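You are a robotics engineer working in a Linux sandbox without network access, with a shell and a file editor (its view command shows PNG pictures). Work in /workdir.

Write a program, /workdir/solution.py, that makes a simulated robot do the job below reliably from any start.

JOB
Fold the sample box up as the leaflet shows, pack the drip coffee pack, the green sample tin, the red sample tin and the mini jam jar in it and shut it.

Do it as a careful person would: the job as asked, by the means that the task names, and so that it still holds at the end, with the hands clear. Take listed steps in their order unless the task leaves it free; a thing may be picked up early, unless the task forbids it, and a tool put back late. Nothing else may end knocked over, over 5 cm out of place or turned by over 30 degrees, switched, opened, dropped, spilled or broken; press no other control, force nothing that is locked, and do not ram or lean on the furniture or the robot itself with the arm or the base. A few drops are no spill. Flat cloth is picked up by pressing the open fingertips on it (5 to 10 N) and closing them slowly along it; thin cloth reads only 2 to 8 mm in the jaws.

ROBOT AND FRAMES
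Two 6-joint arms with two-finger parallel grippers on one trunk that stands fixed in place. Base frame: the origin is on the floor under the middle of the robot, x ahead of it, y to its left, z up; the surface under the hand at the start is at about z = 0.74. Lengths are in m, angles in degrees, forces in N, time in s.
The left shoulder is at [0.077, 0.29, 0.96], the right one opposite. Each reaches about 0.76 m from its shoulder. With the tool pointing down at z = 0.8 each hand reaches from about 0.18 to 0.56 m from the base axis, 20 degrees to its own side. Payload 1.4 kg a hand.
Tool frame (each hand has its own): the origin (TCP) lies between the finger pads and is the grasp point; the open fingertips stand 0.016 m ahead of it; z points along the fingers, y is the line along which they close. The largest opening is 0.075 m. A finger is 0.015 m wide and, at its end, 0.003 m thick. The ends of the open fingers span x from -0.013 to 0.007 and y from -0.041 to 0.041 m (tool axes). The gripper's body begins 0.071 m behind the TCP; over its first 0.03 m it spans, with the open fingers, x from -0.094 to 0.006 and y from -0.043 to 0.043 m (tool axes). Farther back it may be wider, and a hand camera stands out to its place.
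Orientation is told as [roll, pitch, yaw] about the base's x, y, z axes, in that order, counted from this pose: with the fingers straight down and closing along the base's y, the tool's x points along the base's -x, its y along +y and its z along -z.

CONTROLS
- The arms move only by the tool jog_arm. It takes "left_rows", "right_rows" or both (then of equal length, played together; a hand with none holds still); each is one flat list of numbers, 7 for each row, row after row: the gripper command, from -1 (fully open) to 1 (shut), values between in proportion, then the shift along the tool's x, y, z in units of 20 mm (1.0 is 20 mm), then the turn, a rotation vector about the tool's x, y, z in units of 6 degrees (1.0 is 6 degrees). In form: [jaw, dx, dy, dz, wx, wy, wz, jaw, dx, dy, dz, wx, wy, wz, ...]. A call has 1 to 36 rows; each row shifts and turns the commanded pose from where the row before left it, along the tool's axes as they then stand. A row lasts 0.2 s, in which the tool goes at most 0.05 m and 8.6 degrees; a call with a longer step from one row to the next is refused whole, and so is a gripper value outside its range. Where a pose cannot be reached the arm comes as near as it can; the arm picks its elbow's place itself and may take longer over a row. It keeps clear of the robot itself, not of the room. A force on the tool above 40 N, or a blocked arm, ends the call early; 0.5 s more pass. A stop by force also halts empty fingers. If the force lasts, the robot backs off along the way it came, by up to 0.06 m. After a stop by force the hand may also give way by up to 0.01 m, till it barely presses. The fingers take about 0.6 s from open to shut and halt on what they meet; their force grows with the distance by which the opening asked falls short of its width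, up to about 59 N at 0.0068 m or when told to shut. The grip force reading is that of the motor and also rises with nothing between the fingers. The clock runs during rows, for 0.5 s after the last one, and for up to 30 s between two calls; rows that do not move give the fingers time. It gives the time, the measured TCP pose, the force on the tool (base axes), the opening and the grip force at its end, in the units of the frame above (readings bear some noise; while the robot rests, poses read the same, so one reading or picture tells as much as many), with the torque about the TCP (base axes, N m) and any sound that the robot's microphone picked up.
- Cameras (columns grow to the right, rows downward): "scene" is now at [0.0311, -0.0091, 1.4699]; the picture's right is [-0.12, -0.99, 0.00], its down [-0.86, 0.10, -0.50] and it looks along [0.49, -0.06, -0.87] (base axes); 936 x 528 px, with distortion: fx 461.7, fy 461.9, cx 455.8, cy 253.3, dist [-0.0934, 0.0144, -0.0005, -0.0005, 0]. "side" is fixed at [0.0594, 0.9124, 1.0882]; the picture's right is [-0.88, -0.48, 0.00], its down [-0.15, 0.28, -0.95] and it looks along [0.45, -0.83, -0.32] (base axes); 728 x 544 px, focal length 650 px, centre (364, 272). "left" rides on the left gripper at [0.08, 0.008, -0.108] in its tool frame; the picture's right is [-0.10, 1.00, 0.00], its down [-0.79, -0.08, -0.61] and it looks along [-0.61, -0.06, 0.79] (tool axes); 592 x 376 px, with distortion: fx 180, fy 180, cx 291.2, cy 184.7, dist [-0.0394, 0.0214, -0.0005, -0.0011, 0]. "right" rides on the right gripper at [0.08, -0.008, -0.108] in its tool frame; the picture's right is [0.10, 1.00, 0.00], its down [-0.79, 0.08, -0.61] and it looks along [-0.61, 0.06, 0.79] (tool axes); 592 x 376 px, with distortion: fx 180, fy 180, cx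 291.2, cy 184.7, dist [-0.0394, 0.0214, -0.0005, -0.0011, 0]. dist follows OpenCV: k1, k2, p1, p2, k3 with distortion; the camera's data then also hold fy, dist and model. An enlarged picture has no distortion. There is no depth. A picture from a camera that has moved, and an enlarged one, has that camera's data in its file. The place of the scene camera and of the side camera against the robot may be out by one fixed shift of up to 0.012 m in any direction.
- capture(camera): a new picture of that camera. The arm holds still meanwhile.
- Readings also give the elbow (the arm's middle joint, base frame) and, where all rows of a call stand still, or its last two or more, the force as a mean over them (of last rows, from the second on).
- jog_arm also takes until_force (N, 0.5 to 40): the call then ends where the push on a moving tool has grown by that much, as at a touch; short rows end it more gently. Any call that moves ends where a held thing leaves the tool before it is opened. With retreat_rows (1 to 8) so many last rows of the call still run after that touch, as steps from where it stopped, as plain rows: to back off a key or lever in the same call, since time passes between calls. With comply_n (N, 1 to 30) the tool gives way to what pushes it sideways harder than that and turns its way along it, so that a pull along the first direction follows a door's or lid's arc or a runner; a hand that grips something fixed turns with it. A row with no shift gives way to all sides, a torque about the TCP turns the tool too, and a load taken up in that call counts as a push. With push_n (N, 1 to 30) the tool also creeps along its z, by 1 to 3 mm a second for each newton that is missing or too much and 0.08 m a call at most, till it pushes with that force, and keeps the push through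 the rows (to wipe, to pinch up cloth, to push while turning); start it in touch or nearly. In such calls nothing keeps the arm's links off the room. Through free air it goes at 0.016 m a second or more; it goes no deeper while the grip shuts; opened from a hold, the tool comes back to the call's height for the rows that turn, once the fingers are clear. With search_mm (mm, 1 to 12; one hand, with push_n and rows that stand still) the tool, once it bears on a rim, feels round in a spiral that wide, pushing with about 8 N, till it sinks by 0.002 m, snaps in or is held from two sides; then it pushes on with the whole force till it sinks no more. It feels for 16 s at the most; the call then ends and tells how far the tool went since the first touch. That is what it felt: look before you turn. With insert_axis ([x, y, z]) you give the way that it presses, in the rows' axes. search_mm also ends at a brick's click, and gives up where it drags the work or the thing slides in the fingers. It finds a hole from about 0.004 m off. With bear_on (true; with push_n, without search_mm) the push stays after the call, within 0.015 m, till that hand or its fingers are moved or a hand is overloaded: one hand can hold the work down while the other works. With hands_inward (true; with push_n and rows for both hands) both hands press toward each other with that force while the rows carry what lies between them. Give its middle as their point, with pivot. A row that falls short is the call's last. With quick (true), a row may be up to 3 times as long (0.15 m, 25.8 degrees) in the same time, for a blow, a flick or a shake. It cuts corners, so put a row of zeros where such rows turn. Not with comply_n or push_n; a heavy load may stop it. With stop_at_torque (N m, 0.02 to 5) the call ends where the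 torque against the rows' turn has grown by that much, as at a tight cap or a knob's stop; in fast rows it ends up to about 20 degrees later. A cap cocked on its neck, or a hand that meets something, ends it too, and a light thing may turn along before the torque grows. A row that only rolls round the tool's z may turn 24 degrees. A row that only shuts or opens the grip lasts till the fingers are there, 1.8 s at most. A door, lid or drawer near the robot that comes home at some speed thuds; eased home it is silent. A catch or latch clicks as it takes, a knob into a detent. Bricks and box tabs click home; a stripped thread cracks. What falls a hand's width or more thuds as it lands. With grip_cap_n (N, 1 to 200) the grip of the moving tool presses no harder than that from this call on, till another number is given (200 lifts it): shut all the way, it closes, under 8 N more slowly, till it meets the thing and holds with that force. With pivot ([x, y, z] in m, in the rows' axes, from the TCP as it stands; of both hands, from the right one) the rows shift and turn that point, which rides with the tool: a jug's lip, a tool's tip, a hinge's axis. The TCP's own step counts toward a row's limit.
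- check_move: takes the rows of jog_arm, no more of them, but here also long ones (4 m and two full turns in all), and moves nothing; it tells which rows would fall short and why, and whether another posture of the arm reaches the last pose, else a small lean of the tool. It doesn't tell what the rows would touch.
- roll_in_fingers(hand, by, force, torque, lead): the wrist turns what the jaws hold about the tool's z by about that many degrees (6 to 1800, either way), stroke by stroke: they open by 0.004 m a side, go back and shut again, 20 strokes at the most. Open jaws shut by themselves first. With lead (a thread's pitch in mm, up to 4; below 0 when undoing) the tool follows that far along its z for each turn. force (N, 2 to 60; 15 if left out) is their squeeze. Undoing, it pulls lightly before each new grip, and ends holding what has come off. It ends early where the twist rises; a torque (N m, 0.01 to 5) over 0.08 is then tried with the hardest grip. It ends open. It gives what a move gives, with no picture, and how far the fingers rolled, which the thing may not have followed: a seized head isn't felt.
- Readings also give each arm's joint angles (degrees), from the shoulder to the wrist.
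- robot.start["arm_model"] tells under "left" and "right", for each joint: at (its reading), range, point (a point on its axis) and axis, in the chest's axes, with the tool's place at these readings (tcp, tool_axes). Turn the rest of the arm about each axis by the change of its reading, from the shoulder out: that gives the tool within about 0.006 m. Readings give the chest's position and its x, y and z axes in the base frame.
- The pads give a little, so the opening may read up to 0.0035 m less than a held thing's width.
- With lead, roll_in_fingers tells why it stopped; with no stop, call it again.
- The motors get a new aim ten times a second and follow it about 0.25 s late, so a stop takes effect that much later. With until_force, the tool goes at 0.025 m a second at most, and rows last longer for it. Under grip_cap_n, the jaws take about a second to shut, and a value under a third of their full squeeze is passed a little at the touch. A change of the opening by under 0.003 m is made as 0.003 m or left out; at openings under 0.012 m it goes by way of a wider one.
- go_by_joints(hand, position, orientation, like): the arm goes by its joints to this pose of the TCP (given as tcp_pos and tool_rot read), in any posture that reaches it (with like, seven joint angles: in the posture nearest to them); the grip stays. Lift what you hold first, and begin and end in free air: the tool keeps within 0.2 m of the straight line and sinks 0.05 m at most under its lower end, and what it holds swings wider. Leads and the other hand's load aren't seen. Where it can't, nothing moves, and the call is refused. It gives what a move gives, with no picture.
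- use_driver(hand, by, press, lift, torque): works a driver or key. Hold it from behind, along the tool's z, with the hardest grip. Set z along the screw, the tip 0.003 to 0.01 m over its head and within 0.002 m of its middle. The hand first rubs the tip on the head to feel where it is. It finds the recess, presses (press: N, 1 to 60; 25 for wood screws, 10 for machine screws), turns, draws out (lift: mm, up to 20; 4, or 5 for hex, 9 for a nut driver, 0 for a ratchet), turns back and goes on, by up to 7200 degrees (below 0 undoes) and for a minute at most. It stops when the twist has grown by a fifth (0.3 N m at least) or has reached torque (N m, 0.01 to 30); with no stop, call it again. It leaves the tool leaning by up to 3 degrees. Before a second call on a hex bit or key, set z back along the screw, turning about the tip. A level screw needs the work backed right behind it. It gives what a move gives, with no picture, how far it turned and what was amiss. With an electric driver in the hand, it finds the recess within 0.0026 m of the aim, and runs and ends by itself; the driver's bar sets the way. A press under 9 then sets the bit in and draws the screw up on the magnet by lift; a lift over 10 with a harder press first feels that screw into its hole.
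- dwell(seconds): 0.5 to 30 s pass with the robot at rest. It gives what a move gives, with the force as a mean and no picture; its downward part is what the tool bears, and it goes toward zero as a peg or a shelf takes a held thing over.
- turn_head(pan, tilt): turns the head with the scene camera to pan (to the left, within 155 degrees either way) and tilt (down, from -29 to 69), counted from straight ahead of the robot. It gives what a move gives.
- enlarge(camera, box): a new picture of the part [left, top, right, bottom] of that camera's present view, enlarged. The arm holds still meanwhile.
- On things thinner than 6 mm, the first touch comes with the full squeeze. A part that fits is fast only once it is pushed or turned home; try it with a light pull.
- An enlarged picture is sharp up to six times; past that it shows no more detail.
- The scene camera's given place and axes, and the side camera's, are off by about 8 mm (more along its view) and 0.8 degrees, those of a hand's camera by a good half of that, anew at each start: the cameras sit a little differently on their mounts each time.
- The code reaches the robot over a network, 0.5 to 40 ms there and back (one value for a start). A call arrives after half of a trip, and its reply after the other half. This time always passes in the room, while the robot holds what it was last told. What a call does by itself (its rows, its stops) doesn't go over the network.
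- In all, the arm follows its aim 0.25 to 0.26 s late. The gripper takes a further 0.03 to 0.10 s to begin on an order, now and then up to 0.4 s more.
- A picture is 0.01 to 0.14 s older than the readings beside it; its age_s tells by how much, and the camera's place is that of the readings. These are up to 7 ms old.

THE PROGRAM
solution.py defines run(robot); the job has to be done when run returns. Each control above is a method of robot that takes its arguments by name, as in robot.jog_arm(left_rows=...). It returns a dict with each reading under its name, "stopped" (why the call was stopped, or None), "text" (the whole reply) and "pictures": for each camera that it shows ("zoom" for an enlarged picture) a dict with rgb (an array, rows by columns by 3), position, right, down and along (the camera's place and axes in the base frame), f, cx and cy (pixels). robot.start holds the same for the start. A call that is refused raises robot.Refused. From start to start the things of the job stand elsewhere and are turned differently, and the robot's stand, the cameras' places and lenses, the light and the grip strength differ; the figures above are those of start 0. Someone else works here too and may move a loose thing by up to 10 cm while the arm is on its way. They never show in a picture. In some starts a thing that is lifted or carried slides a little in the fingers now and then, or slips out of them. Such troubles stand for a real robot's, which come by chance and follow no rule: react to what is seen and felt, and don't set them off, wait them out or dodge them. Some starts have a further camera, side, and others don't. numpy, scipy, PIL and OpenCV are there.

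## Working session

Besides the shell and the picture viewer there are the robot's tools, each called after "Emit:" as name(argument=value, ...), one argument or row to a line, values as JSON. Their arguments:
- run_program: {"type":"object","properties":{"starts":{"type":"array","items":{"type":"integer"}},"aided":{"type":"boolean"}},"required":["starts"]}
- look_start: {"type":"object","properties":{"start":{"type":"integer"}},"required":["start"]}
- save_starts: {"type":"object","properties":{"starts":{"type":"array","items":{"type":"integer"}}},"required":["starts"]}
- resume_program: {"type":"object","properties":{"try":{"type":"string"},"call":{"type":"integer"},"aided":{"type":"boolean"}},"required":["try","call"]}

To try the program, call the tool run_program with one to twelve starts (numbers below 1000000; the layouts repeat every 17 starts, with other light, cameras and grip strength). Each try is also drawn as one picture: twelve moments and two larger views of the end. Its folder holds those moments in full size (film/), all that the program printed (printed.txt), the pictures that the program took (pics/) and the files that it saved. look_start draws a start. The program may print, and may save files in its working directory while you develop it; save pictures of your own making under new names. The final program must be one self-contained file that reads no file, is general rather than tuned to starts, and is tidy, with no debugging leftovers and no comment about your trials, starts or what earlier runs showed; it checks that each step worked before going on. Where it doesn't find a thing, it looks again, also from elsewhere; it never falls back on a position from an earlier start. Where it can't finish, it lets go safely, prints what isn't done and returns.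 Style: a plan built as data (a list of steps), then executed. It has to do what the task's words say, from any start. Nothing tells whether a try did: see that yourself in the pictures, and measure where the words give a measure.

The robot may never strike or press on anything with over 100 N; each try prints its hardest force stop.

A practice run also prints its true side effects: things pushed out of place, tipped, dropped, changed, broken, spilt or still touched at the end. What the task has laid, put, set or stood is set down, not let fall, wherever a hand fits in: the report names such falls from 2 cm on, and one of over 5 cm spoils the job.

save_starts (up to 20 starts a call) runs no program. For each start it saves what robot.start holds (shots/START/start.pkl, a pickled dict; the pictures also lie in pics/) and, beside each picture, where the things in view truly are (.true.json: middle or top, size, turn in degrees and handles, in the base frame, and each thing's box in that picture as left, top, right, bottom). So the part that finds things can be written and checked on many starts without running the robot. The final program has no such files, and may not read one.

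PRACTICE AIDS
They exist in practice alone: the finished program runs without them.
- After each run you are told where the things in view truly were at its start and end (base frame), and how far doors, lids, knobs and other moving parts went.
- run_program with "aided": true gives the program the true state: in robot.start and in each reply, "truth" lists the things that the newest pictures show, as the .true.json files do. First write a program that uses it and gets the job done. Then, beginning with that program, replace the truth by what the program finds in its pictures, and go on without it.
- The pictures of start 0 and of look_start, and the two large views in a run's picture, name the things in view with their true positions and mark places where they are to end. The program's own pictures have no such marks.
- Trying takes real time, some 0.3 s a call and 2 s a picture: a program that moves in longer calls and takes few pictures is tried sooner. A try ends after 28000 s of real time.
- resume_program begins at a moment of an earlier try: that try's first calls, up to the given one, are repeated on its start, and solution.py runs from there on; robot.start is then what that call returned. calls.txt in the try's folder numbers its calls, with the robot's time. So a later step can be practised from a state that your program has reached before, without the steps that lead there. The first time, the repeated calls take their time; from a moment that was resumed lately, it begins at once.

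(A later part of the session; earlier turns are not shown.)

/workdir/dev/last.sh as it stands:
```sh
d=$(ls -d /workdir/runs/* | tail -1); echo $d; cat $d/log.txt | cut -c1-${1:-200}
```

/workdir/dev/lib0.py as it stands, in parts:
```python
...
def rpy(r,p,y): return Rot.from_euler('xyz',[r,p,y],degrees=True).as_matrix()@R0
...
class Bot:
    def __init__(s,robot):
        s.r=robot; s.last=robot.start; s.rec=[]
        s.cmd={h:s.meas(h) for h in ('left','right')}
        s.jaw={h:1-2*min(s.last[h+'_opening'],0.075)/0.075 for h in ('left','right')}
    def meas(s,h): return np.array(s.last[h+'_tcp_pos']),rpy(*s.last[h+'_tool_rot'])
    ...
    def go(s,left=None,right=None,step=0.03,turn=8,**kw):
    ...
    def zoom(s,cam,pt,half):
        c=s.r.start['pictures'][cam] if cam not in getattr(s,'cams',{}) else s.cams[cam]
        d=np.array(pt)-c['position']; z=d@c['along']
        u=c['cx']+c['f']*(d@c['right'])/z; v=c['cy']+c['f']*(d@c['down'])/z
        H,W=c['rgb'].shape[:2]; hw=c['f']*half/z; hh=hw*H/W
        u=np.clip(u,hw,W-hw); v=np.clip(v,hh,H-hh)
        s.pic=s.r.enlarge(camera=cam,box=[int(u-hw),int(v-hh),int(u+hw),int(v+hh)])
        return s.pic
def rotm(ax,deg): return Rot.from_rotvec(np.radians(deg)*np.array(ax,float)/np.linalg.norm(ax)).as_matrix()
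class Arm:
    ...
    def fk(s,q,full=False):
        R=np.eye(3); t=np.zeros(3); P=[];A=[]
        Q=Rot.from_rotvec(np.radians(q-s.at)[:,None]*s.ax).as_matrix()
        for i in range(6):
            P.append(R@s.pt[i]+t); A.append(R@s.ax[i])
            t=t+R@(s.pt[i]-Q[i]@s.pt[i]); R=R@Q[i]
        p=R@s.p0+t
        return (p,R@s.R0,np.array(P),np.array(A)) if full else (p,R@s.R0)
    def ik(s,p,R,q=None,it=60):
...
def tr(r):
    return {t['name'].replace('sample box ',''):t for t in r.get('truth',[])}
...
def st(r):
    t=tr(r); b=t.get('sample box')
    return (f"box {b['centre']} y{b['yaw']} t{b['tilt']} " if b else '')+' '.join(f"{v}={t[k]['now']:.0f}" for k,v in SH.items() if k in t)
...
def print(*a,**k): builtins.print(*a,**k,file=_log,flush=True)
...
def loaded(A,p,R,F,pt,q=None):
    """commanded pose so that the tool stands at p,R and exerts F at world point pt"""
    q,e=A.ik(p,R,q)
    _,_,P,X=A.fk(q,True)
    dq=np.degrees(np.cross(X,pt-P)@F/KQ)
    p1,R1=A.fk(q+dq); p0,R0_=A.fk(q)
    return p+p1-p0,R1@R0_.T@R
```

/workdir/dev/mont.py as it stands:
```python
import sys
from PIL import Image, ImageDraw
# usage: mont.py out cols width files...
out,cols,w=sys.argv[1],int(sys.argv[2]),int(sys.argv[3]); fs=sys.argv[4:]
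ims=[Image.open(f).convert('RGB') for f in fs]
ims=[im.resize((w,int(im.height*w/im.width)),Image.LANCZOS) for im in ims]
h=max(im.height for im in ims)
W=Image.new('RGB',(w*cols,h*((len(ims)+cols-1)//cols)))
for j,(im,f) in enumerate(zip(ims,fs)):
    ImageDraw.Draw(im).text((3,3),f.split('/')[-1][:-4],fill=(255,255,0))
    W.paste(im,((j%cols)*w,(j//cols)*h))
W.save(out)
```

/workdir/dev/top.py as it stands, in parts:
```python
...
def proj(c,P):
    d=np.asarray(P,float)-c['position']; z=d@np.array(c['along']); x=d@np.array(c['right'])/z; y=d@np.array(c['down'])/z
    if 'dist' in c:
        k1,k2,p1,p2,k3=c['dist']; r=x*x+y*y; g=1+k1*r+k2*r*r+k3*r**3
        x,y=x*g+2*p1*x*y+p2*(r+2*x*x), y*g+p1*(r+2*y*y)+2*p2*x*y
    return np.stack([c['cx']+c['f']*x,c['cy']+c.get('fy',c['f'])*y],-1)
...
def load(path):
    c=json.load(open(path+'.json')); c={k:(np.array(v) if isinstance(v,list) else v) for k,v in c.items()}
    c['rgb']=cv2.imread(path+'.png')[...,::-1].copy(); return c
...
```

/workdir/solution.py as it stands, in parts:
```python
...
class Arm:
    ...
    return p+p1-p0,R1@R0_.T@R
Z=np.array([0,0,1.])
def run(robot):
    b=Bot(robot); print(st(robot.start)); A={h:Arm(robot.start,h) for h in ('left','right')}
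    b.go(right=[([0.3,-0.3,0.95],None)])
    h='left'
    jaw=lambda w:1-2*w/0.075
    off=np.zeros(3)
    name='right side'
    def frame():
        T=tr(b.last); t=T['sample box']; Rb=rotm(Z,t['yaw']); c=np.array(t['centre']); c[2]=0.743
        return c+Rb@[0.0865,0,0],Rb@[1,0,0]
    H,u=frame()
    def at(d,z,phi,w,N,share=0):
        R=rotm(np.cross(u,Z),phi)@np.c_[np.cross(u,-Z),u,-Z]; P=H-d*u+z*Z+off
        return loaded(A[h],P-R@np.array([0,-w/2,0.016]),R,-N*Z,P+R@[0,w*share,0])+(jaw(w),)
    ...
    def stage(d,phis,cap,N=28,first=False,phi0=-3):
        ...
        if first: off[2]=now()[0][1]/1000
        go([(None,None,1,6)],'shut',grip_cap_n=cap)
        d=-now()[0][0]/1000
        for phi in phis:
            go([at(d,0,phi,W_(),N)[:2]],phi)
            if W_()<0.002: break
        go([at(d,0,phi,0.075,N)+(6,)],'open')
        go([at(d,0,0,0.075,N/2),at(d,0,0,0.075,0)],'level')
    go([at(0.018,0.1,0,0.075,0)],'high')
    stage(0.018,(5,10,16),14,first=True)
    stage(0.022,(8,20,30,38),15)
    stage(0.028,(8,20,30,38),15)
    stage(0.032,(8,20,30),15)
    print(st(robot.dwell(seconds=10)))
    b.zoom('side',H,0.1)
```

Emit:
run_program(
  starts=[16],
  aided=true,
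)

```text
start 16: the program ran to its end; ended at 106 s after 37 calls; force stops 1, the hardest at 40 N; side effects: none; picture: runs/019_start16/film.png
truly, at the start (base frame, m): sample box middle [0.33, 0.201, 0.741], turned -4.0 degrees; drip coffee pack middle [0.34, -0.142, 0.754], turned -177.0 degrees; sample box inside top [0.33, 0.202, 0.743], turned -4.0 degrees; sample tin middle [0.522, -0.167, 0.754], turned -86.0 degrees; sample tin middle [0.384, -0.055, 0.754], turned 156.0 degrees; mini jam jar middle [0.549, 0.052, 0.757], turned 116.0 degrees; sample box inner wall middle [0.319, 0.04, 0.741], turned to -0.0 degrees (shut 90.0, open 0.0); sample box wall top middle [0.321, 0.068, 0.741], turned to -0.0 degrees (shut 90.0, open 0.0); sample box left front ear middle [0.211, 0.103, 0.741], turned to -0.0 degrees (shut 90.0, open 0.0); sample box front wall middle [0.323, 0.097, 0.741], turned to -0.0 degrees (shut 90.0, open 0.0); sample box left side middle [0.218, 0.208, 0.741], turned to 0.0 degrees (shut 90.0, open 0.0); sample box right front ear middle [0.434, 0.088, 0.741], turned to -0.0 degrees (shut 90.0, open 0.0); sample box right side middle [0.441, 0.193, 0.741], turned to 0.0 degrees (shut 90.0, open 0.0); sample box left back ear middle [0.225, 0.311, 0.741], turned to 0.0 degrees (shut 90.0, open 0.0); sample box back wall middle [0.337, 0.305, 0.741], turned to -0.0 degrees (shut 90.0, open 0.0); sample box right back ear middle [0.448, 0.297, 0.741], turned to 0.0 degrees (shut 90.0, open 0.0)
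truly, at the end (base frame, m): sample box middle [0.303, 0.199, 0.742], turned -6.0 degrees; drip coffee pack middle [0.34, -0.142, 0.754], turned -177.0 degrees; sample box inside top [0.303, 0.201, 0.743], turned -6.0 degrees; sample tin middle [0.522, -0.167, 0.754], turned -86.0 degrees; sample tin middle [0.384, -0.055, 0.754], turned 156.0 degrees; mini jam jar middle [0.549, 0.052, 0.757], turned 116.0 degrees; sample box right side middle [0.413, 0.187, 0.747], turned to 12.3 degrees (shut 90.0, open 0.0); sample box right front ear middle [0.401, 0.082, 0.747], turned to 0.2 degrees (shut 90.0, open 0.0); sample box right back ear middle [0.424, 0.29, 0.747], turned to 0.4 degrees (shut 90.0, open 0.0); sample box front wall middle [0.291, 0.095, 0.742], turned to 0.0 degrees (shut 90.0, open 0.0); sample box back wall middle [0.314, 0.303, 0.742], turned to 0.0 degrees (shut 90.0, open 0.0); sample box wall top middle [0.288, 0.067, 0.742], turned to -0.0 degrees (shut 90.0, open 0.0); sample box inner wall middle [0.285, 0.039, 0.742], turned to -0.0 degrees (shut 90.0, open 0.0); sample box right lid wing middle [0.426, 0.393, 0.742], turned to 0.0 degrees (shut 90.0, open 0.0); sample box left side middle [0.192, 0.211, 0.742], turned to 0.0 degrees (shut 90.0, open 0.0); sample box lid middle [0.325, 0.401, 0.741], turned to -0.0 degrees (shut 90.0, open 0.0)
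truly, parts that move: sample box inner wall turns from 90 (shut) to 0 (open) degrees: -0 at the start, -0 to -0 on the way, -0 at the end; sample box wall top turns from 90 (shut) to 0 (open) degrees: -0 at the start, -0 to -0 on the way, -0 at the end; sample box left front ear turns from 90 (shut) to 0 (open) degrees: -0 at the start, -0 to -0 on the way, 0 at the end; sample box front wall turns from 90 (shut) to 0 (open) degrees: -0 at the start, -0 to -0 on the way, 0 at the end; sample box left side turns from 90 (shut) to 0 (open) degrees: 0 at the start, 0 to 0 on the way, 0 at the end; sample box right front ear turns from 90 (shut) to 0 (open) degrees: -0 at the start, -0 to 0.2 on the way, 0.2 at the end; sample box right side turns from 90 (shut) to 0 (open) degrees: 0 at the start, -0.1 to 20.1 on the way, 12.3 at the end; sample box left back ear turns from 90 (shut) to 0 (open) degrees: 0 at the start, 0 to 0 on the way, 0 at the end
```

```bash
cd /workdir; sh dev/last.sh
```

```text
/workdir/runs/019_start16
box [0.33, 0.201, 0.741] y-4.0 t0 L=0 R=0 LFe=-0 RFe=-0 LBe=0 RBe=0 F=-0 T=-0 I=-0 B=-0
high [-18.5 104. ] [ 56.4 104.8] [-0.4, 1.2, 1.1] 0.0749 0.0 0.0 [0.33, 0.201]
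above [-18.8  16.4] [55.9 12.2] [-1.5, 0.3, 0.5] 0.0749 0.1 0.0 [0.33, 0.201]
touch [-18.9   0.4] [55.8 -3.9] [1.7, -1.7, 1.3] 0.0749 0.2 0.0 [0.33, 0.201]
press [-22.7  -2.2] [52.1 -7.1] [1.2, -2.0, 26.8] 0.0749 0.0 0.0 [0.33, 0.201]
shut [-22.6  -0. ] [43.3 -5.7] [0.9, -1.0, 26.5] 0.0661 14.5 0.0 [0.33, 0.201]
5 [-19.   -1.2] [28.   2.1] [-3.3, 0.6, 26.9] 0.0471 0.0 0.0 [0.331, 0.2]
10 [-16.9  -2.9] [-16.9  -2.9] [-3.5, 0.1, 26.9] 0.0 3.8 0.0 [0.333, 0.199]
open [-17.   -2.1] [55.5 12.9] [-1.4, -0.2, 24.9] 0.0741 0.0 0.0 [0.333, 0.199]
level [-20.5   3. ] [54.   3.6] [-2.6, -0.2, 0.3] 0.0745 0.1 0.0 [0.333, 0.199]
above [-21.4  13.7] [53.  10.5] [-1.6, -0.6, -0.5] 0.0745 0.2 0.0 [0.333, 0.199]
touch [-23.4   2.3] [51. -2.] [0.3, 0.7, 5.2] 0.0745 0.1 0.0 [0.333, 0.199]
press [-27.3  -0.1] [47.1 -5.3] [0.8, 0.2, 27.1] 0.0745 0.0 0.0 [0.333, 0.199]
shut [-27.4   0.3] [43.5 -5.6] [3.0, -1.8, 27.1] 0.0711 13.8 0.1 [0.333, 0.199]
8 [-24.1  -1.5] [30.2  5.4] [-0.4, 0.2, 25.6] 0.0547 0.0 0.0 [0.334, 0.199]
20 [-24.7  -5.1] [-5.5  0.9] [-2.5, -0.5, 20.5] 0.0201 0.1 0.0 [0.336, 0.198]
   !! {'stopped': 'stopped in row 7 (left hand): the arm was blocked (hand on something outside); the commanded pose is now the measured one'}
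30 [-15.6  -1.6] [-15.6  -1.6] [1.4, -0.8, -0.2] 0.0 3.2 0.0 [0.335, 0.198]
open [-39.4  -9.5] [26.1 24.5] [1.6, 0.7, 22.2] 0.0737 0.0 0.0 [0.326, 0.196]
level [-33.3   1.8] [41.6 -0.4] [-1.6, 1.0, 4.3] 0.0749 0.1 0.0 [0.326, 0.196]
above [-38.8   7.1] [35.8  0. ] [-1.1, 1.1, -0.1] 0.0749 0.1 -0.0 [0.326, 0.196]
touch [-38.4   6. ] [35.8 -1.3] [-4.0, 0.7, 9.0] 0.0745 0.0 -0.0 [0.326, 0.196]
press [-42.2   0.5] [32.  -6.9] [-4.6, 1.4, 30.2] 0.0745 0.2 -0.1 [0.326, 0.196]
shut [ 2.3 -5.1] [ 7.2 -5.4] [-0.6, -0.1, 28.4] 0.0049 7.0 -0.0 [0.325, 0.196]
8 [ 3.5 -6.4] [ 3.5 -6.4] [1.3, 1.8, 26.7] 0.0 19.3 -0.0 [0.325, 0.196]
open [ 6.4 -3.5] [80.   8.1] [-0.4, -0.1, 28.7] 0.0745 0.0 -0.0 [0.325, 0.196]
level [-1.9  1.8] [73.   0.8] [-1.2, 1.1, 3.2] 0.0749 0.1 -0.0 [0.323, 0.196]
above [-40.8   4. ] [33.7 -3.4] [-2.5, 0.4, 0.7] 0.0749 0.0 -0.0 [0.311, 0.199]
touch [-39.8   2.7] [34.8 -4.2] [-0.7, 0.0, 9.5] 0.0749 0.1 -0.0 [0.311, 0.199]
press [-45.6  -1.7] [28.9 -9.5] [-0.3, 0.5, 29.1] 0.0749 0.1 0.0 [0.311, 0.199]
shut [-45.   -1.8] [28.3 -9.5] [1.0, -0.5, 29.4] 0.0737 12.0 -0.0 [0.311, 0.199]
8 [-43.7  -2.2] [28.2  7.5] [2.3, 0.6, 27.8] 0.0726 12.2 20.1 [0.311, 0.199]
   !! {'stopped': 'stopped in row 6 (left hand): the force on the tool passed its limit at 40 N (the readings are from after the stop); the commanded pose is now the measured one'}
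20 [-34.8  -1. ] [27.  22.5] [0.7, 0.3, -0.2] 0.0661 0.1 12.6 [0.31, 0.2]
30 [-47.2  -6.7] [-36.8  -2.1] [3.7, 0.9, 18.1] 0.0114 0.0 12.6 [0.305, 0.2]
open [-49.9  -6.2] [14.2 29.4] [3.9, 1.3, 16.5] 0.0733 0.1 12.6 [0.303, 0.199]
level [-48.6   2.4] [26.3  1.4] [-2.7, 1.3, 1.4] 0.0749 0.3 12.3 [0.303, 0.199]
box [0.303, 0.199, 0.742] y-6.0 t0 L=0 R=12 RFe=0 RBe=0 F=0 T=-0 I=-0 B=0 Lid=-0 RW=0
```

```bash
cd /workdir; python - <<'E'
s=open('dev/lib0.py').read()
s=s.replace("""        s.jaw={h:1-2*min""","""        if s.last['time_s']>0:
            import glob
            for f in sorted(glob.glob('/workdir/runs/*/rec.pkl'))[::-1]:
                m=[c for c,r in pickle.load(open(f,'rb')) if abs(r['time_s']-s.last['time_s'])<0.3 and np.allclose(r['left_tcp_pos'],s.last['left_tcp_pos'],atol=3e-4) and np.allclose(r['right_tcp_pos'],s.last['right_tcp_pos'],atol=3e-4)]
                if m: s.cmd=dict(m[0]); print('resumed from',f); break
            else: print('no record')
        s.jaw={h:1-2*min""")
open('dev/lib0.py','w').write(s)
t=open('solution.py').read()
body=t[t.index('Z=np.array([0,0,1.])'):]
body=body.replace("    b.go(right=[([0.3,-0.3,0.95],None)])\n","")
body=body[:body.index("    go([at(0.018,0.1")]+'''    go([at(0.008,0,0,0.075,13),at(0.008,0,0,0.075,0)],'level')
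    stage(0.024,(8,20,30,38),15)
    stage(0.028,(8,20,30,38),15)
    stage(0.030,(8,20,30),15)
    print(st(robot.dwell(seconds=10)))
    b.zoom('side',H,0.1)
'''
open('solution.py','w').write(s+body)
E
sed -n 24,37p runs/018_start16/calls.txt; python -c "
import pickle
for c,r in pickle.load(open('/workdir/runs/018_start16/rec.pkl','rb'))[22:]: print(r['time_s'],r['left_opening'],end='; ')"
```

```text
24 60.3 s jog_arm
25 62.5 s jog_arm
26 64.6 s jog_arm
27 68.8 s jog_arm
28 70.7 s jog_arm
29 72.3 s jog_arm
30 74.4 s jog_arm
31 79.9 s dwell
32 85.9 s jog_arm
33 88.7 s jog_arm
34 92.5 s jog_arm
35 94.6 s jog_arm
36 105.2 s dwell
37 105.2 s enlarge
60.3 0.0441; 62.5 0.0741; 64.6 0.0749; 68.8 0.046; 70.7 0.0456; 72.3 0.0452; 74.4 0.0741; 85.9 0.0; 92.5 0.0; 94.6 0.0733; 
```

Emit:
resume_program(
  try="runs/018_start16",
  call=26,
  aided=true,
)

```text
start 16: the program crashed; ended at 151 s after 31 calls; force stops 1, the hardest at 40 N; side effects: none; picture: runs/020_start16/film.png
truly, at the start (base frame, m): sample box middle [0.33, 0.201, 0.741], turned -4.0 degrees; drip coffee pack middle [0.34, -0.142, 0.754], turned -177.0 degrees; sample box inside top [0.33, 0.202, 0.743], turned -4.0 degrees; sample tin middle [0.522, -0.167, 0.754], turned -86.0 degrees; sample tin middle [0.384, -0.055, 0.754], turned 156.0 degrees; mini jam jar middle [0.549, 0.052, 0.757], turned 116.0 degrees; sample box inner wall middle [0.319, 0.04, 0.741], turned to -0.0 degrees (shut 90.0, open 0.0); sample box wall top middle [0.321, 0.068, 0.741], turned to -0.0 degrees (shut 90.0, open 0.0); sample box left front ear middle [0.211, 0.103, 0.741], turned to -0.0 degrees (shut 90.0, open 0.0); sample box front wall middle [0.323, 0.097, 0.741], turned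 to -0.0 degrees (shut 90.0, open 0.0); sample box left side middle [0.218, 0.208, 0.741], turned to 0.0 degrees (shut 90.0, open 0.0); sample box right front ear middle [0.434, 0.088, 0.741], turned to -0.0 degrees (shut 90.0, open 0.0); sample box right side middle [0.441, 0.193, 0.741], turned to 0.0 degrees (shut 90.0, open 0.0); sample box left back ear middle [0.225, 0.311, 0.741], turned to 0.0 degrees (shut 90.0, open 0.0); sample box back wall middle [0.337, 0.305, 0.741], turned to -0.0 degrees (shut 90.0, open 0.0); sample box right back ear middle [0.448, 0.297, 0.741], turned to 0.0 degrees (shut 90.0, open 0.0)
truly, at the end (base frame, m): sample box middle [0.214, 0.218, 0.742], turned -16.0 degrees; drip coffee pack middle [0.34, -0.142, 0.754], turned -177.0 degrees; sample box inside top [0.215, 0.22, 0.743], turned -16.0 degrees; sample tin middle [0.522, -0.167, 0.754], turned -86.0 degrees; sample tin middle [0.384, -0.055, 0.754], turned 156.0 degrees; mini jam jar middle [0.549, 0.052, 0.757], turned 116.0 degrees; sample box right side middle [0.311, 0.191, 0.762], turned to 56.2 degrees (shut 90.0, open 0.0); sample box right back ear middle [0.339, 0.291, 0.762], turned to 0.0 degrees (shut 90.0, open 0.0); sample box right front ear middle [0.282, 0.09, 0.762], turned to -0.0 degrees (shut 90.0, open 0.0); sample box back wall middle [0.243, 0.319, 0.742], turned to 0.0 degrees (shut 90.0, open 0.0); sample box front wall middle [0.186, 0.118, 0.742], turned to 0.1 degrees (shut 90.0, open 0.0); sample box wall top middle [0.178, 0.091, 0.742], turned to -0.0 degrees (shut 90.0, open 0.0); sample box inner wall middle [0.171, 0.064, 0.742], turned to 0.0 degrees (shut 90.0, open 0.0); sample box right lid wing middle [0.368, 0.389, 0.742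], turned to 0.0 degrees (shut 90.0, open 0.0); sample box left side middle [0.107, 0.249, 0.742], turned to 0.0 degrees (shut 90.0, open 0.0); sample box lid middle [0.269, 0.414, 0.741], turned to -0.0 degrees (shut 90.0, open 0.0)
truly, parts that move: sample box inner wall turns from 90 (shut) to 0 (open) degrees: -0 at the start, -0 to -0 on the way, 0 at the end; sample box wall top turns from 90 (shut) to 0 (open) degrees: -0 at the start, -0 to -0 on the way, -0 at the end; sample box left front ear turns from 90 (shut) to 0 (open) degrees: -0 at the start, -0 to -0 on the way, -0 at the end; sample box front wall turns from 90 (shut) to 0 (open) degrees: -0 at the start, -0 to 0.4 on the way, 0.1 at the end; sample box left side turns from 90 (shut) to 0 (open) degrees: 0 at the start, 0 to 0 on the way, 0 at the end; sample box right front ear turns from 90 (shut) to 0 (open) degrees: -0 at the start, -0 to -0 on the way, -0 at the end; sample box right side turns from 90 (shut) to 0 (open) degrees: 0 at the start, 0 to 109 on the way, 56.2 at the end; sample box left back ear turns from 90 (shut) to 0 (open) degrees: 0 at the start, 0 to 0 on the way, 0 at the end
Traceback (most recent call last):
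  File "solution.py", line 141, in run
    b.zoom('side',H,0.1)
    ~~~~~~^^^^^^^^^^^^^^
  File "solution.py", line 52, in zoom
    c=s.r.start['pictures'][cam] if cam not in getattr(s,'cams',{}) else s.cams[cam]
      ~~~~~~~~~~~~~~~~~~~~~^^^^^
KeyError: 'side'
```

```bash
cd /workdir; sh dev/last.sh
```

```text
/workdir/runs/020_start16
resumed from /workdir/runs/018_start16/rec.pkl
box [0.325, 0.202, 0.742] y-5.0 t0 L=0 R=18 RFe=0 RBe=0 F=0 T=-0 I=-0 B=0 Lid=-0 RW=0
level [-5.5 -0.2] [69.4  0.4] [1.1, -0.5, 0.1] 0.0749 0.0 18.4 [0.324, 0.202]
above [-22.6   9. ] [52.2  5.5] [1.8, 0.1, -1.2] 0.0749 0.2 18.4 [0.324, 0.202]
touch [-25.8   0. ] [49.  -4.2] [-0.2, 0.1, 4.8] 0.0749 0.1 18.4 [0.324, 0.202]
press [-29.3  -2. ] [45.5 -7.3] [1.9, 0.5, 26.8] 0.0749 0.1 18.4 [0.324, 0.202]
shut [-29.   -1.9] [41.9 -7.4] [1.3, 0.0, 28.4] 0.0711 13.2 18.4 [0.324, 0.202]
8 [-28.3  -4.3] [38.7  4.5] [2.1, 0.6, 25.2] 0.0676 9.8 36.5 [0.324, 0.202]
20 [-22.2  -7.1] [26.1 10.2] [1.7, -1.4, 16.9] 0.0513 2.7 44.6 [0.316, 0.203]
   !! {'stopped': 'stopped in row 6 (left hand): the arm was blocked (hand on something outside); the commanded pose is now the measured one'}
30 [-11.4  -1. ] [21.5 19.5] [2.0, -1.4, -0.9] 0.0388 0.0 23.6 [0.307, 0.204]
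38 [-45.4 -11.3] [-45.  -11.1] [1.9, 1.8, 20.9] 0.0004 0.1 23.6 [0.294, 0.207]
open [-47.  -10.9] [13.7 29.7] [2.1, 1.0, 20.3] 0.073 0.0 23.6 [0.294, 0.207]
level [-39.3  -0.2] [35.2 -3.2] [-1.7, 0.4, 2.0] 0.0745 0.1 23.6 [0.294, 0.207]
above [-38.5   6.2] [35.7 -1.3] [0.6, -0.1, -1.3] 0.0745 0.0 23.5 [0.288, 0.208]
touch [-38.4   0.9] [35.3 -6.3] [-1.4, -0.2, 6.9] 0.0741 0.2 23.3 [0.287, 0.208]
press [-41.6  -2.6] [ 31.7 -10. ] [-3.7, 1.7, 28.9] 0.0737 0.0 23.3 [0.287, 0.208]
shut [-39.7  -2.2] [31.  -9.4] [-0.2, 0.2, 28.9] 0.0711 9.6 23.3 [0.287, 0.208]
8 [-40.  -4.] [26.4  4.3] [0.8, 1.0, 26.9] 0.0669 11.7 44.3 [0.287, 0.208]
20 [-35.7  -6.7] [4.8 6.4] [4.8, 1.2, 16.1] 0.0426 13.7 50.1 [0.267, 0.212]
30 [-51.1  -7.7] [-14.3  10.4] [6.4, 0.8, 18.1] 0.041 12.7 59.3 [0.251, 0.212]
38 [-57.9 -10.9] [-23.5  10.8] [4.2, 0.0, 19.6] 0.0407 11.3 66.2 [0.245, 0.211]
open [-57.2  -9.2] [ 3.8 31.4] [2.4, -0.6, 19.1] 0.0733 0.0 31.7 [0.245, 0.211]
level [-51.1   0.8] [23.7 -2. ] [-0.8, 0.9, 1.6] 0.0749 0.0 31.7 [0.246, 0.213]
above [-38.5   9.4] [36.1  2.3] [1.1, -0.8, -0.5] 0.0749 0.0 31.7 [0.244, 0.213]
touch [-39.6   1.3] [34.9 -6.1] [-0.8, 0.8, 6.6] 0.0749 0.1 31.0 [0.242, 0.213]
press [-41.   -0.9] [33.1 -8.2] [-3.5, 0.7, 27.2] 0.0745 0.1 31.0 [0.242, 0.214]
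shut [-35.2  -1. ] [23.8 -7.2] [0.0, 0.7, 27.1] 0.0593 9.6 47.0 [0.244, 0.213]
8 [-33.3  -3.2] [-6.  -0.8] [-1.1, 0.3, 28.8] 0.0274 6.6 98.4 [0.244, 0.213]
   !! {'left hand out of reach, approached as far as the arm can': "row 6 (row 6: the arm would meet the robot's body; short by 0.008 m and 0.0 degrees)"}
20 [-37.9  -6.8] [-27.3  -3.9] [4.9, 0.1, 15.1] 0.011 2.8 109.0 [0.228, 0.215]
   !! {'stopped': 'stopped in row 1 (left hand): the force on the tool passed its limit at 40 N (the readings are from after the stop); the commanded pose is now the measured one', 'left hand out of r
30 [-27.6  -3.5] [-21.8  -1.7] [0.7, 0.4, 1.0] 0.0061 1.4 102.8 [0.223, 0.217]
   !! {'stopped': 'stopped in row 6 (left hand): the arm was blocked (hand on something outside); the commanded pose is now the measured one'}
open [-38.7  -4.1] [29.2 27.5] [-2.2, -0.7, 2.9] 0.0749 0.0 56.2 [0.214, 0.218]
level [-39.9   2. ] [34.9  0.3] [-2.0, 0.2, 2.0] 0.0749 0.1 56.2 [0.214, 0.218]
box [0.214, 0.218, 0.742] y-16.0 t0 L=0 R=56 RFe=-0 RBe=0 F=0 T=-0 I=0 B=0 Lid=-0 RW=0
```

```bash
cd /workdir; cat > /tmp/a.py <<'E'
import pickle,numpy as np,sys
exec(open('dev/lib0.py').read().split('import builtins')[0])
rec=pickle.load(open('runs/020_start16/rec.pkl','rb'))
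A=Arm(pickle.load(open('shots/16/start.pkl','rb')),'left')
np.set_printoptions(precision=2,suppress=True,linewidth=200)
K=np.array([80,80,80,10,10,10.])
for cmd,r in rec[3:18]:
    q=np.array(r['left_joint angles'])[[0,1,3,4,5,6]]
    qc,e=A.ik(*cmd['left'],q)
    p,R,P,Ax=A.fk(q,True)
    tip=p+R@[0,-r['left_opening']/2,0.016]
    J=np.cross(Ax,tip-P)
    tau=K*np.radians(qc-q)
    W=np.linalg.solve(np.c_[J,Ax],tau)
    C=J.T@(J/K[:,None])
    print(q,'dq',qc-q,'W',W,r['left_wrist_force'],'C mm/N',1000*C[2], 1000*C[0,0])
E
python /tmp/a.py
```

```text
[ 22.1  43.9  98.1  41.8  88.4 -73.1] dq [ 0.18  7.    2.96 -4.4  -5.57 -0.01] W [  2.79  -2.03 -27.35   0.61   1.78   0.11] [1.9, 0.5, 26.8] C mm/N [0.06 0.47 1.96] 8.674960813538542
[ 22.2  43.9  98.1  42.1  88.4 -73. ] dq [ 0.08  7.    2.96 -4.7  -5.57 -0.11] W [  2.8   -1.63 -27.5    0.53   1.71   0.12] [1.3, 0.0, 28.4] C mm/N [0.08 0.47 1.97] 8.6574958513731
[ 24.   35.  113.9  23.9  92.  -71.4] dq [ 0.28  5.6   3.27 -1.82 -5.46  1.49] W [ -2.81  -0.31 -24.96  -0.05  -0.64  -0.01] [2.1, 0.6, 25.2] C mm/N [1.58 0.06 1.74] 8.936177927820044
[ 26.1  28.9 128.9   3.2  95.8 -69.8] dq [ 0.57  4.77  3.18  8.25 -6.49  2.69] W [ -2.1   -2.32 -19.03   0.39   0.22   0.18] [1.7, -1.4, 16.9] C mm/N [ 3.18 -0.54  2.2 ] 8.416450007307127
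[ 31.8  26.5 149.5 -23.1 102.4 -67.2] dq [ 0.28  5.51  3.04 11.15 -7.11  3.49] W [ -1.3   -1.86 -29.48   0.54  -1.39   0.31] [1.9, 1.8, 20.9] C mm/N [ 3.87 -0.96  2.88] 6.672228859632354
[ 31.   25.  146.  -21.8 104.6 -68.5] dq [-0.28  5.38  3.64 12.58 -9.03  3.63] W [ -0.73   2.15 -25.5   -0.36  -0.13  -0.18] [2.1, 1.0, 20.3] C mm/N [ 3.7  -0.85  2.58] 7.122020837899742
[ 23.1  40.7 103.3  38.3  89.4 -72.3] dq [-0.18 -0.24 -0.2  -1.88  0.6   0.22] W [-0.08  0.64 -0.02 -0.15 -0.38  0.06] [-1.7, 0.4, 2.0] C mm/N [0.22 0.47 1.82] 8.70298417760903
[ 24.4  37.9 107.7  40.   88.4 -73.7] dq [ 0.06 -1.52  0.07 -1.29  0.75  0.14] W [-6.6   2.64  4.6  -0.91 -2.16 -0.18] [0.6, -0.1, -1.3] C mm/N [-0.27  0.63  1.73] 8.487842117259499
[ 24.4  38.3 108.3  38.6  87.8 -73.7] dq [ 0.06  0.74  0.38 -2.65  0.44  0.09] W [-1.09  0.16 -4.39  0.05 -0.48 -0.02] [-1.4, -0.2, 6.9] C mm/N [-0.23  0.58  1.69] 8.580060122444797
[ 24.7  38.5 109.   37.9  88.1 -73.4] dq [-0.24  6.1   2.45 -5.44 -5.28 -0.53] W [  3.22  -0.5  -27.01   0.39   1.78   0.15] [-3.7, 1.7, 28.9] C mm/N [-0.25  0.6   1.68] 8.577195886519423
[ 24.6  38.6 108.8  38.1  88.  -73.5] dq [-0.14  6.    2.65 -5.64 -5.18 -0.43] W [  1.27  -0.11 -26.83   0.24   1.24   0.1 ] [-0.2, 0.2, 28.9] C mm/N [-0.22  0.59  1.68] 8.584488798799905
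[ 26.7  28.9 125.   19.2  91.8 -71.6] dq [ 0.26  4.64  3.03 -2.03 -5.32  1.37] W [ -3.84   0.33 -24.09  -0.23  -0.92  -0.07] [0.8, 1.0, 26.9] C mm/N [1.39 0.07 1.37] 8.837641984241731
[ 29.1  23.  139.1   0.4  94.4 -69.7] dq [ 0.57  3.9   3.06  6.67 -5.11  2.58] W [ -4.4   -1.65 -18.56   0.28  -0.6    0.13] [4.8, 1.2, 16.1] C mm/N [ 2.91 -0.63  1.75] 8.29948152648879
[ 32.9  19.8 150.9 -15.4  98.4 -68.4] dq [ 0.43  5.05  3.78 10.37 -6.14  4.22] W [ -4.6   -1.66 -28.08   0.35  -1.34   0.31] [6.4, 0.8, 18.1] C mm/N [ 3.41 -1.    2.06] 7.398612775646477
[ 35.6  21.2 157.7 -28.9 102.4 -67.2] dq [ 0.33  5.96  3.67 11.5  -6.73  4.23] W [ -3.52  -0.9  -39.4    0.24  -2.8    0.13] [4.2, 0.0, 19.6] C mm/N [ 3.58 -1.17  2.37] 6.576643878401723
```

```bash
cd /workdir; cat runs/002_start0/pics/010_zoom.json; ls -la runs/003_start1/pics/*.png | awk '{print $5,$9}'; python dev/mont.py m.png 3 520 runs/003_start1/pics/0{02,03,06,07,09,10,12,13}_zoom.png runs/003_start1/pics/015_left.png runs/003_start1/pics/016_zoom.png runs/003_start1/pics/018_left.png runs/003_start1/pics/019_zoom.png
```

```text
{"position": [0.0409, 0.0184, 1.4816], "right": [0.2062, -0.9785, 0.0], "down": [-0.7721, -0.1627, -0.6143], "along": [0.6011, 0.1267, -0.789], "f": 860.2, "cx": 479.2, "cy": 44.0, "age_s": 0.037}316292 runs/003_start1/pics/000_left.png
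292940 runs/003_start1/pics/000_right.png
757924 runs/003_start1/pics/000_scene.png
492279 runs/003_start1/pics/000_side.png
449336 runs/003_start1/pics/002_zoom.png
416121 runs/003_start1/pics/003_zoom.png
445339 runs/003_start1/pics/006_zoom.png
413543 runs/003_start1/pics/007_zoom.png
442916 runs/003_start1/pics/009_zoom.png
411389 runs/003_start1/pics/010_zoom.png
443894 runs/003_start1/pics/012_zoom.png
412219 runs/003_start1/pics/013_zoom.png
309562 runs/003_start1/pics/015_left.png
286622 runs/003_start1/pics/016_zoom.png
308872 runs/003_start1/pics/018_left.png
286344 runs/003_start1/pics/019_zoom.png
```

View /workdir/m.png

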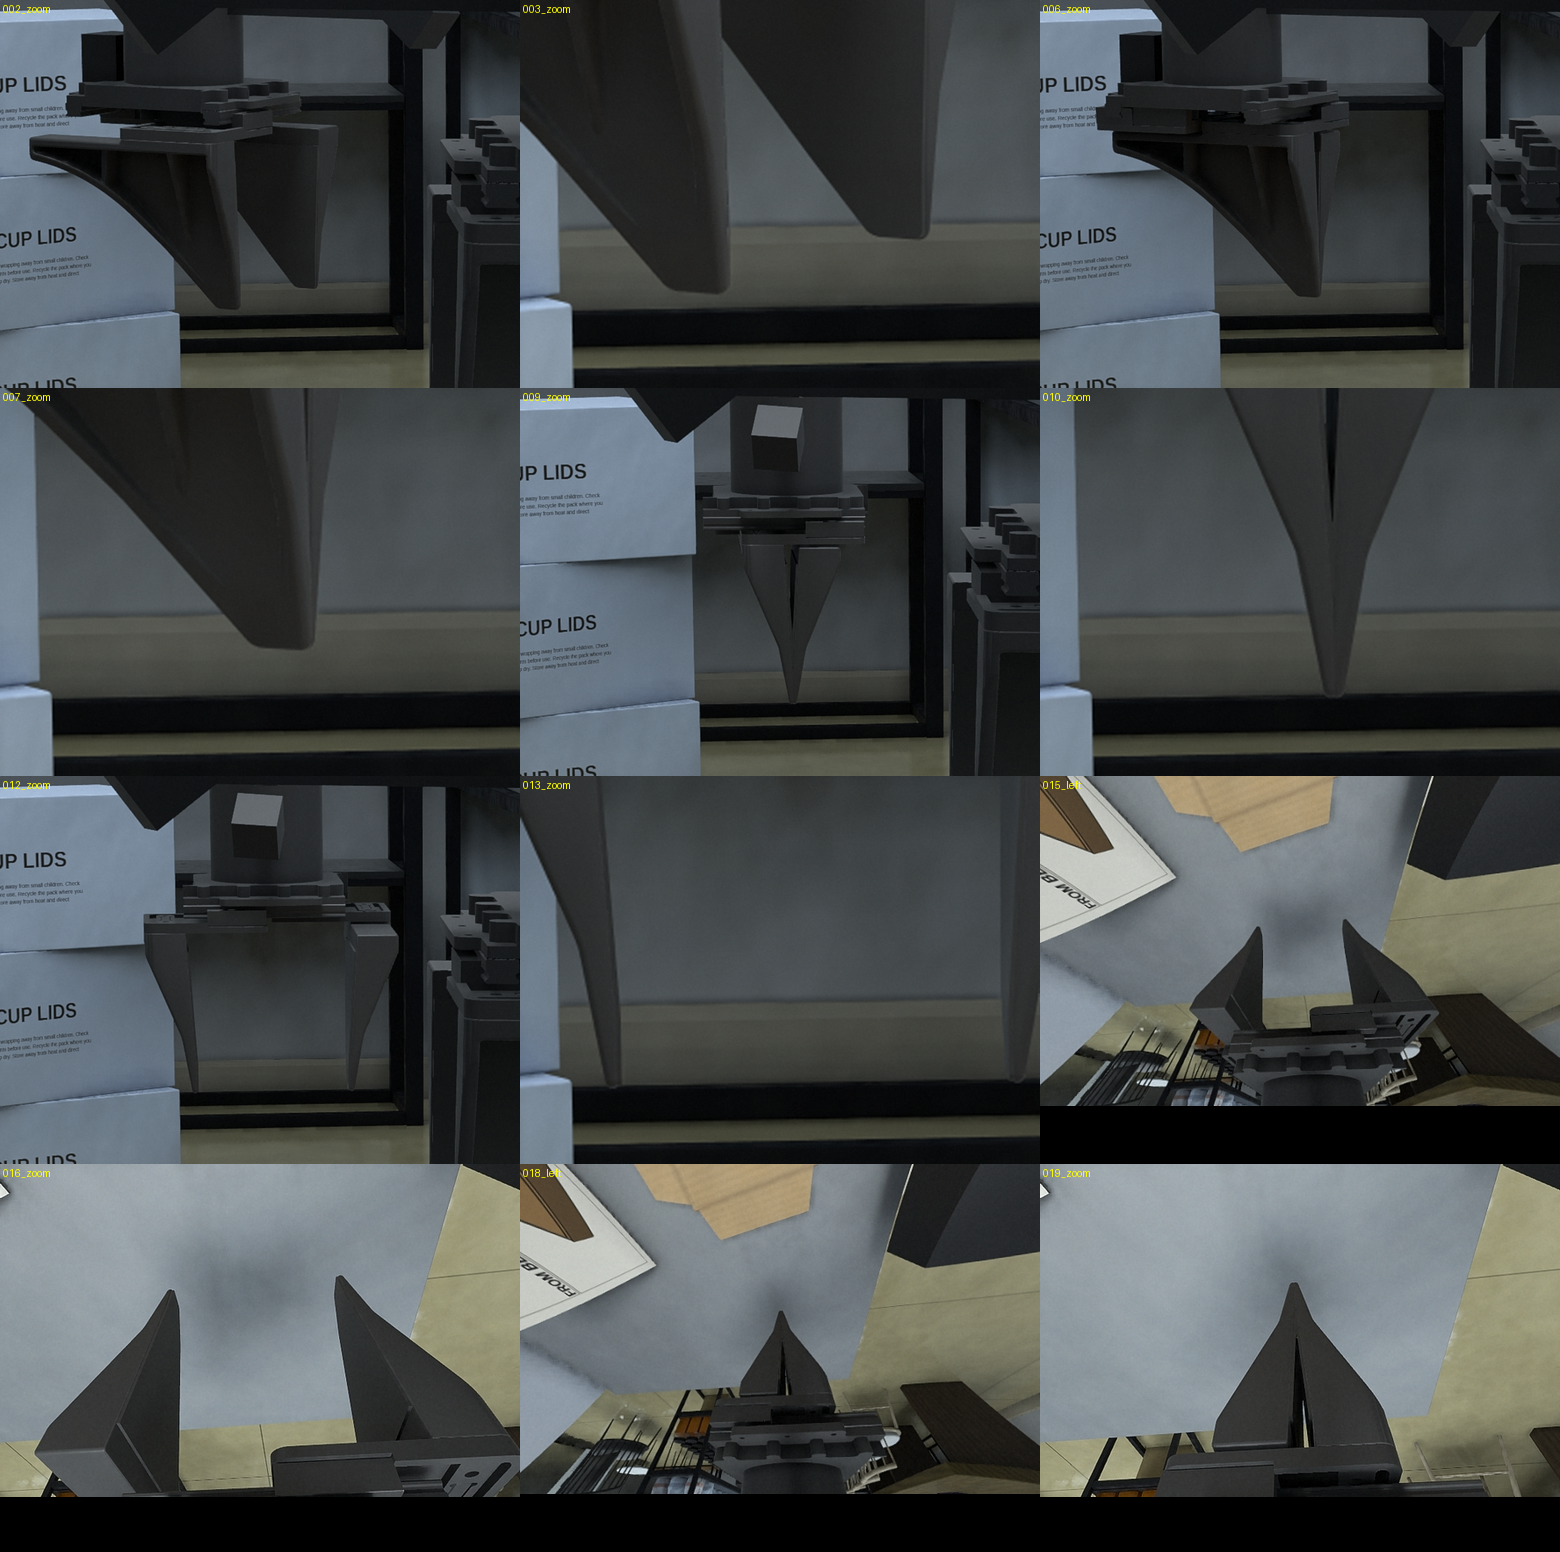

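```bash
cd /workdir; cat dev/lib0.py - > solution.py <<'E'
Z=np.array([0,0,1.])
def run(robot):
    b=Bot(robot); A={h:Arm(robot.start,h) for h in ('left','right')}
    shots=[]
    def shot(cam,tag,box=None):
        r=robot.capture(camera=cam) if box is None else robot.enlarge(camera=cam,box=box)
        shots.append((cam,tag,dict(b.cmd),b.last,r)); return r
    b.go(left=[([0.25,0.47,0.98],None)],right=[([0.25,-0.45,0.98],None)])
    r=robot.turn_head(pan=20,tilt=62)
    r=shot('scene','all'); b.cams={'scene':r['pictures']['scene']}
    t=tr(r)['sample box']; c=np.array(t['centre']); c[2]=0.743; Rb=rotm(Z,t['yaw'])
    W=lambda x,y,z: c+Rb@np.array([x,y,z])
    for p,half in (((0,0.067),0.30),((0.07,-0.1),0.12),((-0.07,-0.1),0.12),((0.07,0.1),0.12),((-0.07,0.1),0.12),((0.07,0.24),0.12),((-0.07,0.24),0.12)):
        shots.append(('scene','zoom',dict(b.cmd),b.last,b.zoom('scene',W(*p,0),half)))
    poses={'left':[(0,0.1,0.1,0,0,0),(0,0.1,0.1,0,0,-45),(0,0.1,0.1,0,0,-90),(0,0,0.06,0,0,-90),(0,0,0.06,0,-25,-90),(0,0,0.06,0,20,-90),(0.1,0.1,0.06,0,0,-90),(0.1,0.25,0.06,0,0,-90),(0,0.25,0.06,0,0,0),(0,0.25,0.06,-35,0,0),(0,0.25,0.06,35,0,0),(-0.05,0.15,0.06,0,-30,0),(0,0.1,0.06,0,0,70),(0.05,0.05,0.14,0,-30,-40)],
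           'right':[(0,-0.1,0.1,0,0,0),(0,-0.1,0.1,0,0,45),(0,-0.1,0.1,0,0,90),(0,0,0.06,0,0,90),(0,0,0.06,0,-25,90),(0,-0.05,0.06,0,20,90),(0.08,-0.1,0.06,0,0,90),(0,-0.15,0.06,35,0,0),(0,-0.15,0.06,-30,0,0),(-0.05,-0.1,0.06,0,-30,0),(0,-0.1,0.06,0,0,-45),(0.03,0,0.14,0,-30,40)]}
    for h in ('left','right'):
        home=b.cmd[h]
        for x,y,z,rx,ry,yaw in poses[h]:
            R=Rb@rotm([1,0,0],rx)@rotm([0,1,0],ry)@rpy(0,0,yaw)
            b.go(**{h:[(W(x,y,z)-R@[0,0,0.016],R),(None,None,None,2)]}); shot(h,'free')
        yaw=-90 if h=='left' else 90; y=0.05 if h=='left' else -0.06
        for phi in (0,25):
            R=Rb@rotm([0,1,0],-phi)@rpy(0,0,yaw); P=W(0.03,y,0)
            b.go(**{h:[(P+0.04*Z-R@[0,0,0.016],R,0.8),(None,None,None,2)]}); shot(h,'free')
            for N in (3,10,18,26,10,0):
                b.go(**{h:[loaded(A[h],P-R@[0,0,0.016],R,-N*Z,P),(None,None,None,2)]},step=0.01); shot(h,f'load {N} {phi}')
            b.go(**{h:[(P+0.04*Z-R@[0,0,0.016],R,0.8)]})
        b.go(**{h:[(P+0.15*Z,None,-1),home]})
    pickle.dump((robot.start,shots),open('shots.pkl','wb'))
E
```

```text
(no output)
```

Emit:
run_program(
  starts=[12],
  aided=true,
)

```text
start 12: the program ran to its end; ended at 133 s after 124 calls; force stops 0; side effects: none; picture: runs/021_start12/film.png
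truly, at the start (base frame, m): sample box middle [0.353, 0.104, 0.741], turned 1.0 degrees; drip coffee pack middle [0.291, -0.306, 0.754], turned -16.0 degrees; sample box inside top [0.353, 0.105, 0.743], turned 1.0 degrees; sample tin middle [0.35, -0.15, 0.754], turned 6.0 degrees; sample tin middle [0.428, -0.322, 0.754], turned -27.0 degrees; mini jam jar middle [0.236, -0.138, 0.757], turned -81.0 degrees; sample box left front ear middle [0.244, -0.004, 0.741], turned to -0.0 degrees (shut 90.0, open 0.0); sample box left side middle [0.242, 0.101, 0.741], turned to 0.0 degrees (shut 90.0, open 0.0); sample box front wall middle [0.356, -0.001, 0.741], turned to -0.0 degrees (shut 90.0, open 0.0); sample box wall top middle [0.356, -0.029, 0.741], turned to -0.0 degrees (shut 90.0, open 0.0); sample box inner wall middle [0.357, -0.057, 0.741], turned to -0.0 degrees (shut 90.0, open 0.0); sample box left back ear middle [0.24, 0.205, 0.741], turned to 0.0 degrees (shut 90.0, open 0.0); sample box back wall middle [0.351, 0.208, 0.741], turned to -0.0 degrees (shut 90.0, open 0.0); sample box right front ear middle [0.467, 0.001, 0.741], turned to -0.0 degrees (shut 90.0, open 0.0); sample box right side middle [0.465, 0.106, 0.741], turned to 0.0 degrees (shut 90.0, open 0.0); sample box right back ear middle [0.463, 0.21, 0.741], turned to 0.0 degrees (shut 90.0, open 0.0)
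truly, at the end (base frame, m): sample box middle [0.357, 0.104, 0.742], turned 1.0 degrees; drip coffee pack middle [0.291, -0.306, 0.754], turned -16.0 degrees; sample box inside top [0.357, 0.105, 0.743], turned 1.0 degrees; sample tin middle [0.35, -0.15, 0.754], turned 6.0 degrees; sample tin middle [0.428, -0.322, 0.754], turned -27.0 degrees; mini jam jar middle [0.236, -0.138, 0.757], turned -81.0 degrees; sample box lid flap middle [0.35, 0.401, 0.742], turned to 0.0 degrees (shut 90.0, open 0.0); sample box left lid wing middle [0.251, 0.308, 0.741], turned to 0.0 degrees (shut 90.0, open 0.0); sample box lid middle [0.352, 0.307, 0.741], turned to 0.0 degrees (shut 90.0, open 0.0); sample box right lid wing middle [0.453, 0.312, 0.741], turned to 0.0 degrees (shut 90.0, open 0.0); sample box left back ear middle [0.243, 0.205, 0.742], turned to 0.0 degrees (shut 90.0, open 0.0); sample box back wall middle [0.354, 0.208, 0.742], turned to -0.0 degrees (shut 90.0, open 0.0); sample box right back ear middle [0.466, 0.21, 0.742], turned to 0.0 degrees (shut 90.0, open 0.0); sample box left side middle [0.245, 0.101, 0.742], turned to 0.0 degrees (shut 90.0, open 0.0)
truly, parts that move: sample box left front ear turns from 90 (shut) to 0 (open) degrees: -0 at the start, -0 to -0 on the way, 0 at the end; sample box left side turns from 90 (shut) to 0 (open) degrees: 0 at the start, 0 to 0 on the way, 0 at the end; sample box front wall turns from 90 (shut) to 0 (open) degrees: -0 at the start, -0 to -0 on the way, 0 at the end; sample box wall top turns from 90 (shut) to 0 (open) degrees: -0 at the start, -0 to -0 on the way, 0 at the end; sample box inner wall turns from 90 (shut) to 0 (open) degrees: -0 at the start, -0 to -0 on the way, 0 at the end; sample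 box left back ear turns from 90 (shut) to 0 (open) degrees: 0 at the start, 0 to 0 on the way, 0 at the end; sample box back wall turns from 90 (shut) to 0 (open) degrees: -0 at the start, -0 to -0 on the way, -0 at the end; sample box right front ear turns from 90 (shut) to 0 (open) degrees: -0 at the start, -0 to -0 on the way, 0 at the end
```

```bash
cd /workdir; sh dev/last.sh; ls -la runs/021_start12/
```

```text
/workdir/runs/021_start12
   !! {'right hand out of reach, approached as far as the arm can': 'row 4 (row 4: joint 4 at its end (1 is at the shoulder); short by 0.009 m and 0.0 degrees)'}
   !! {'right hand out of reach, approached as far as the arm can': 'row 5 (row 5: joint 4 at its end (1 is at the shoulder); short by 0.003 m and 4.0 degrees)'}
total 52836
drwxr-xr-x  4 agent agent     4096 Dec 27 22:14 .
drwxr-xr-x 22 agent agent     4096 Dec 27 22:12 ..
-rw-r--r--  1 agent agent     2269 Jan  1  1970 calls.txt
drwxr-xr-x  2 agent agent     4096 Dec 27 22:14 film
-rw-r--r--  1 agent agent  1357518 Jan  1  1970 film.png
-rw-r--r--  1 agent agent      324 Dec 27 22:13 log.txt
drwxr-xr-x  2 agent agent     4096 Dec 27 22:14 pics
-rw-r--r--  1 agent agent        0 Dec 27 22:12 printed.txt
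-rw-r--r--  1 agent agent   305697 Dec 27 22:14 rec.pkl
-rw-r--r--  1 agent agent 52402884 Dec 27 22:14 shots.pkl
-rw-r--r--  1 agent agent     8100 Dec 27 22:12 solution.py
```

```bash
cd /workdir; rm -f shots.pkl; cat > dev/rect.py <<'E'
import pickle,numpy as np,cv2,sys
sys.path.insert(0,'dev'); from top import proj
start,shots=pickle.load(open('runs/021_start12/shots.pkl','rb'))
def cam(s):
    p=s[4]['pictures']; return list(p.values())[0]
if __name__=='__main__':
    c=cam(shots[1]); print({k:v for k,v in c.items() if k!='rgb'},c['rgb'].shape)
    a=np.radians(1.3); R=np.array([[np.cos(a),-np.sin(a),0],[np.sin(a),np.cos(a),0],[0,0,1]])
    res=0.00033
    X,Y=np.meshgrid(np.arange(0.16,-0.16,-res),np.arange(0.34,-0.21,-res),indexing='ij')
    uv=proj(c,np.stack([X,Y,0*X],-1)@R.T+[0.353,0.104,0.743]).astype(np.float32)
    im=cv2.remap(c['rgb'],uv[...,0],uv[...,1],cv2.INTER_CUBIC)
    for x in np.arange(-0.15,0.16,0.05):
        for y in np.arange(-0.2,0.34,0.05): cv2.circle(im,(int((0.34-y)/res),int((0.16-x)/res)),2,(255,0,0),-1)
    cv2.imwrite('m.png',im[...,::-1])
E
python dev/rect.py
```

```text
{'position': array([0.0244, 0.0256, 1.4675]), 'right': array([ 0.342 , -0.9397,  0.    ]), 'down': array([-0.8294, -0.3018, -0.4702]), 'along': array([ 0.4418,  0.1608, -0.8826]), 'f': 1226.4, 'cx': 508.0, 'cy': 224.8, 'age_s': 0.133} (526, 936, 3)
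```

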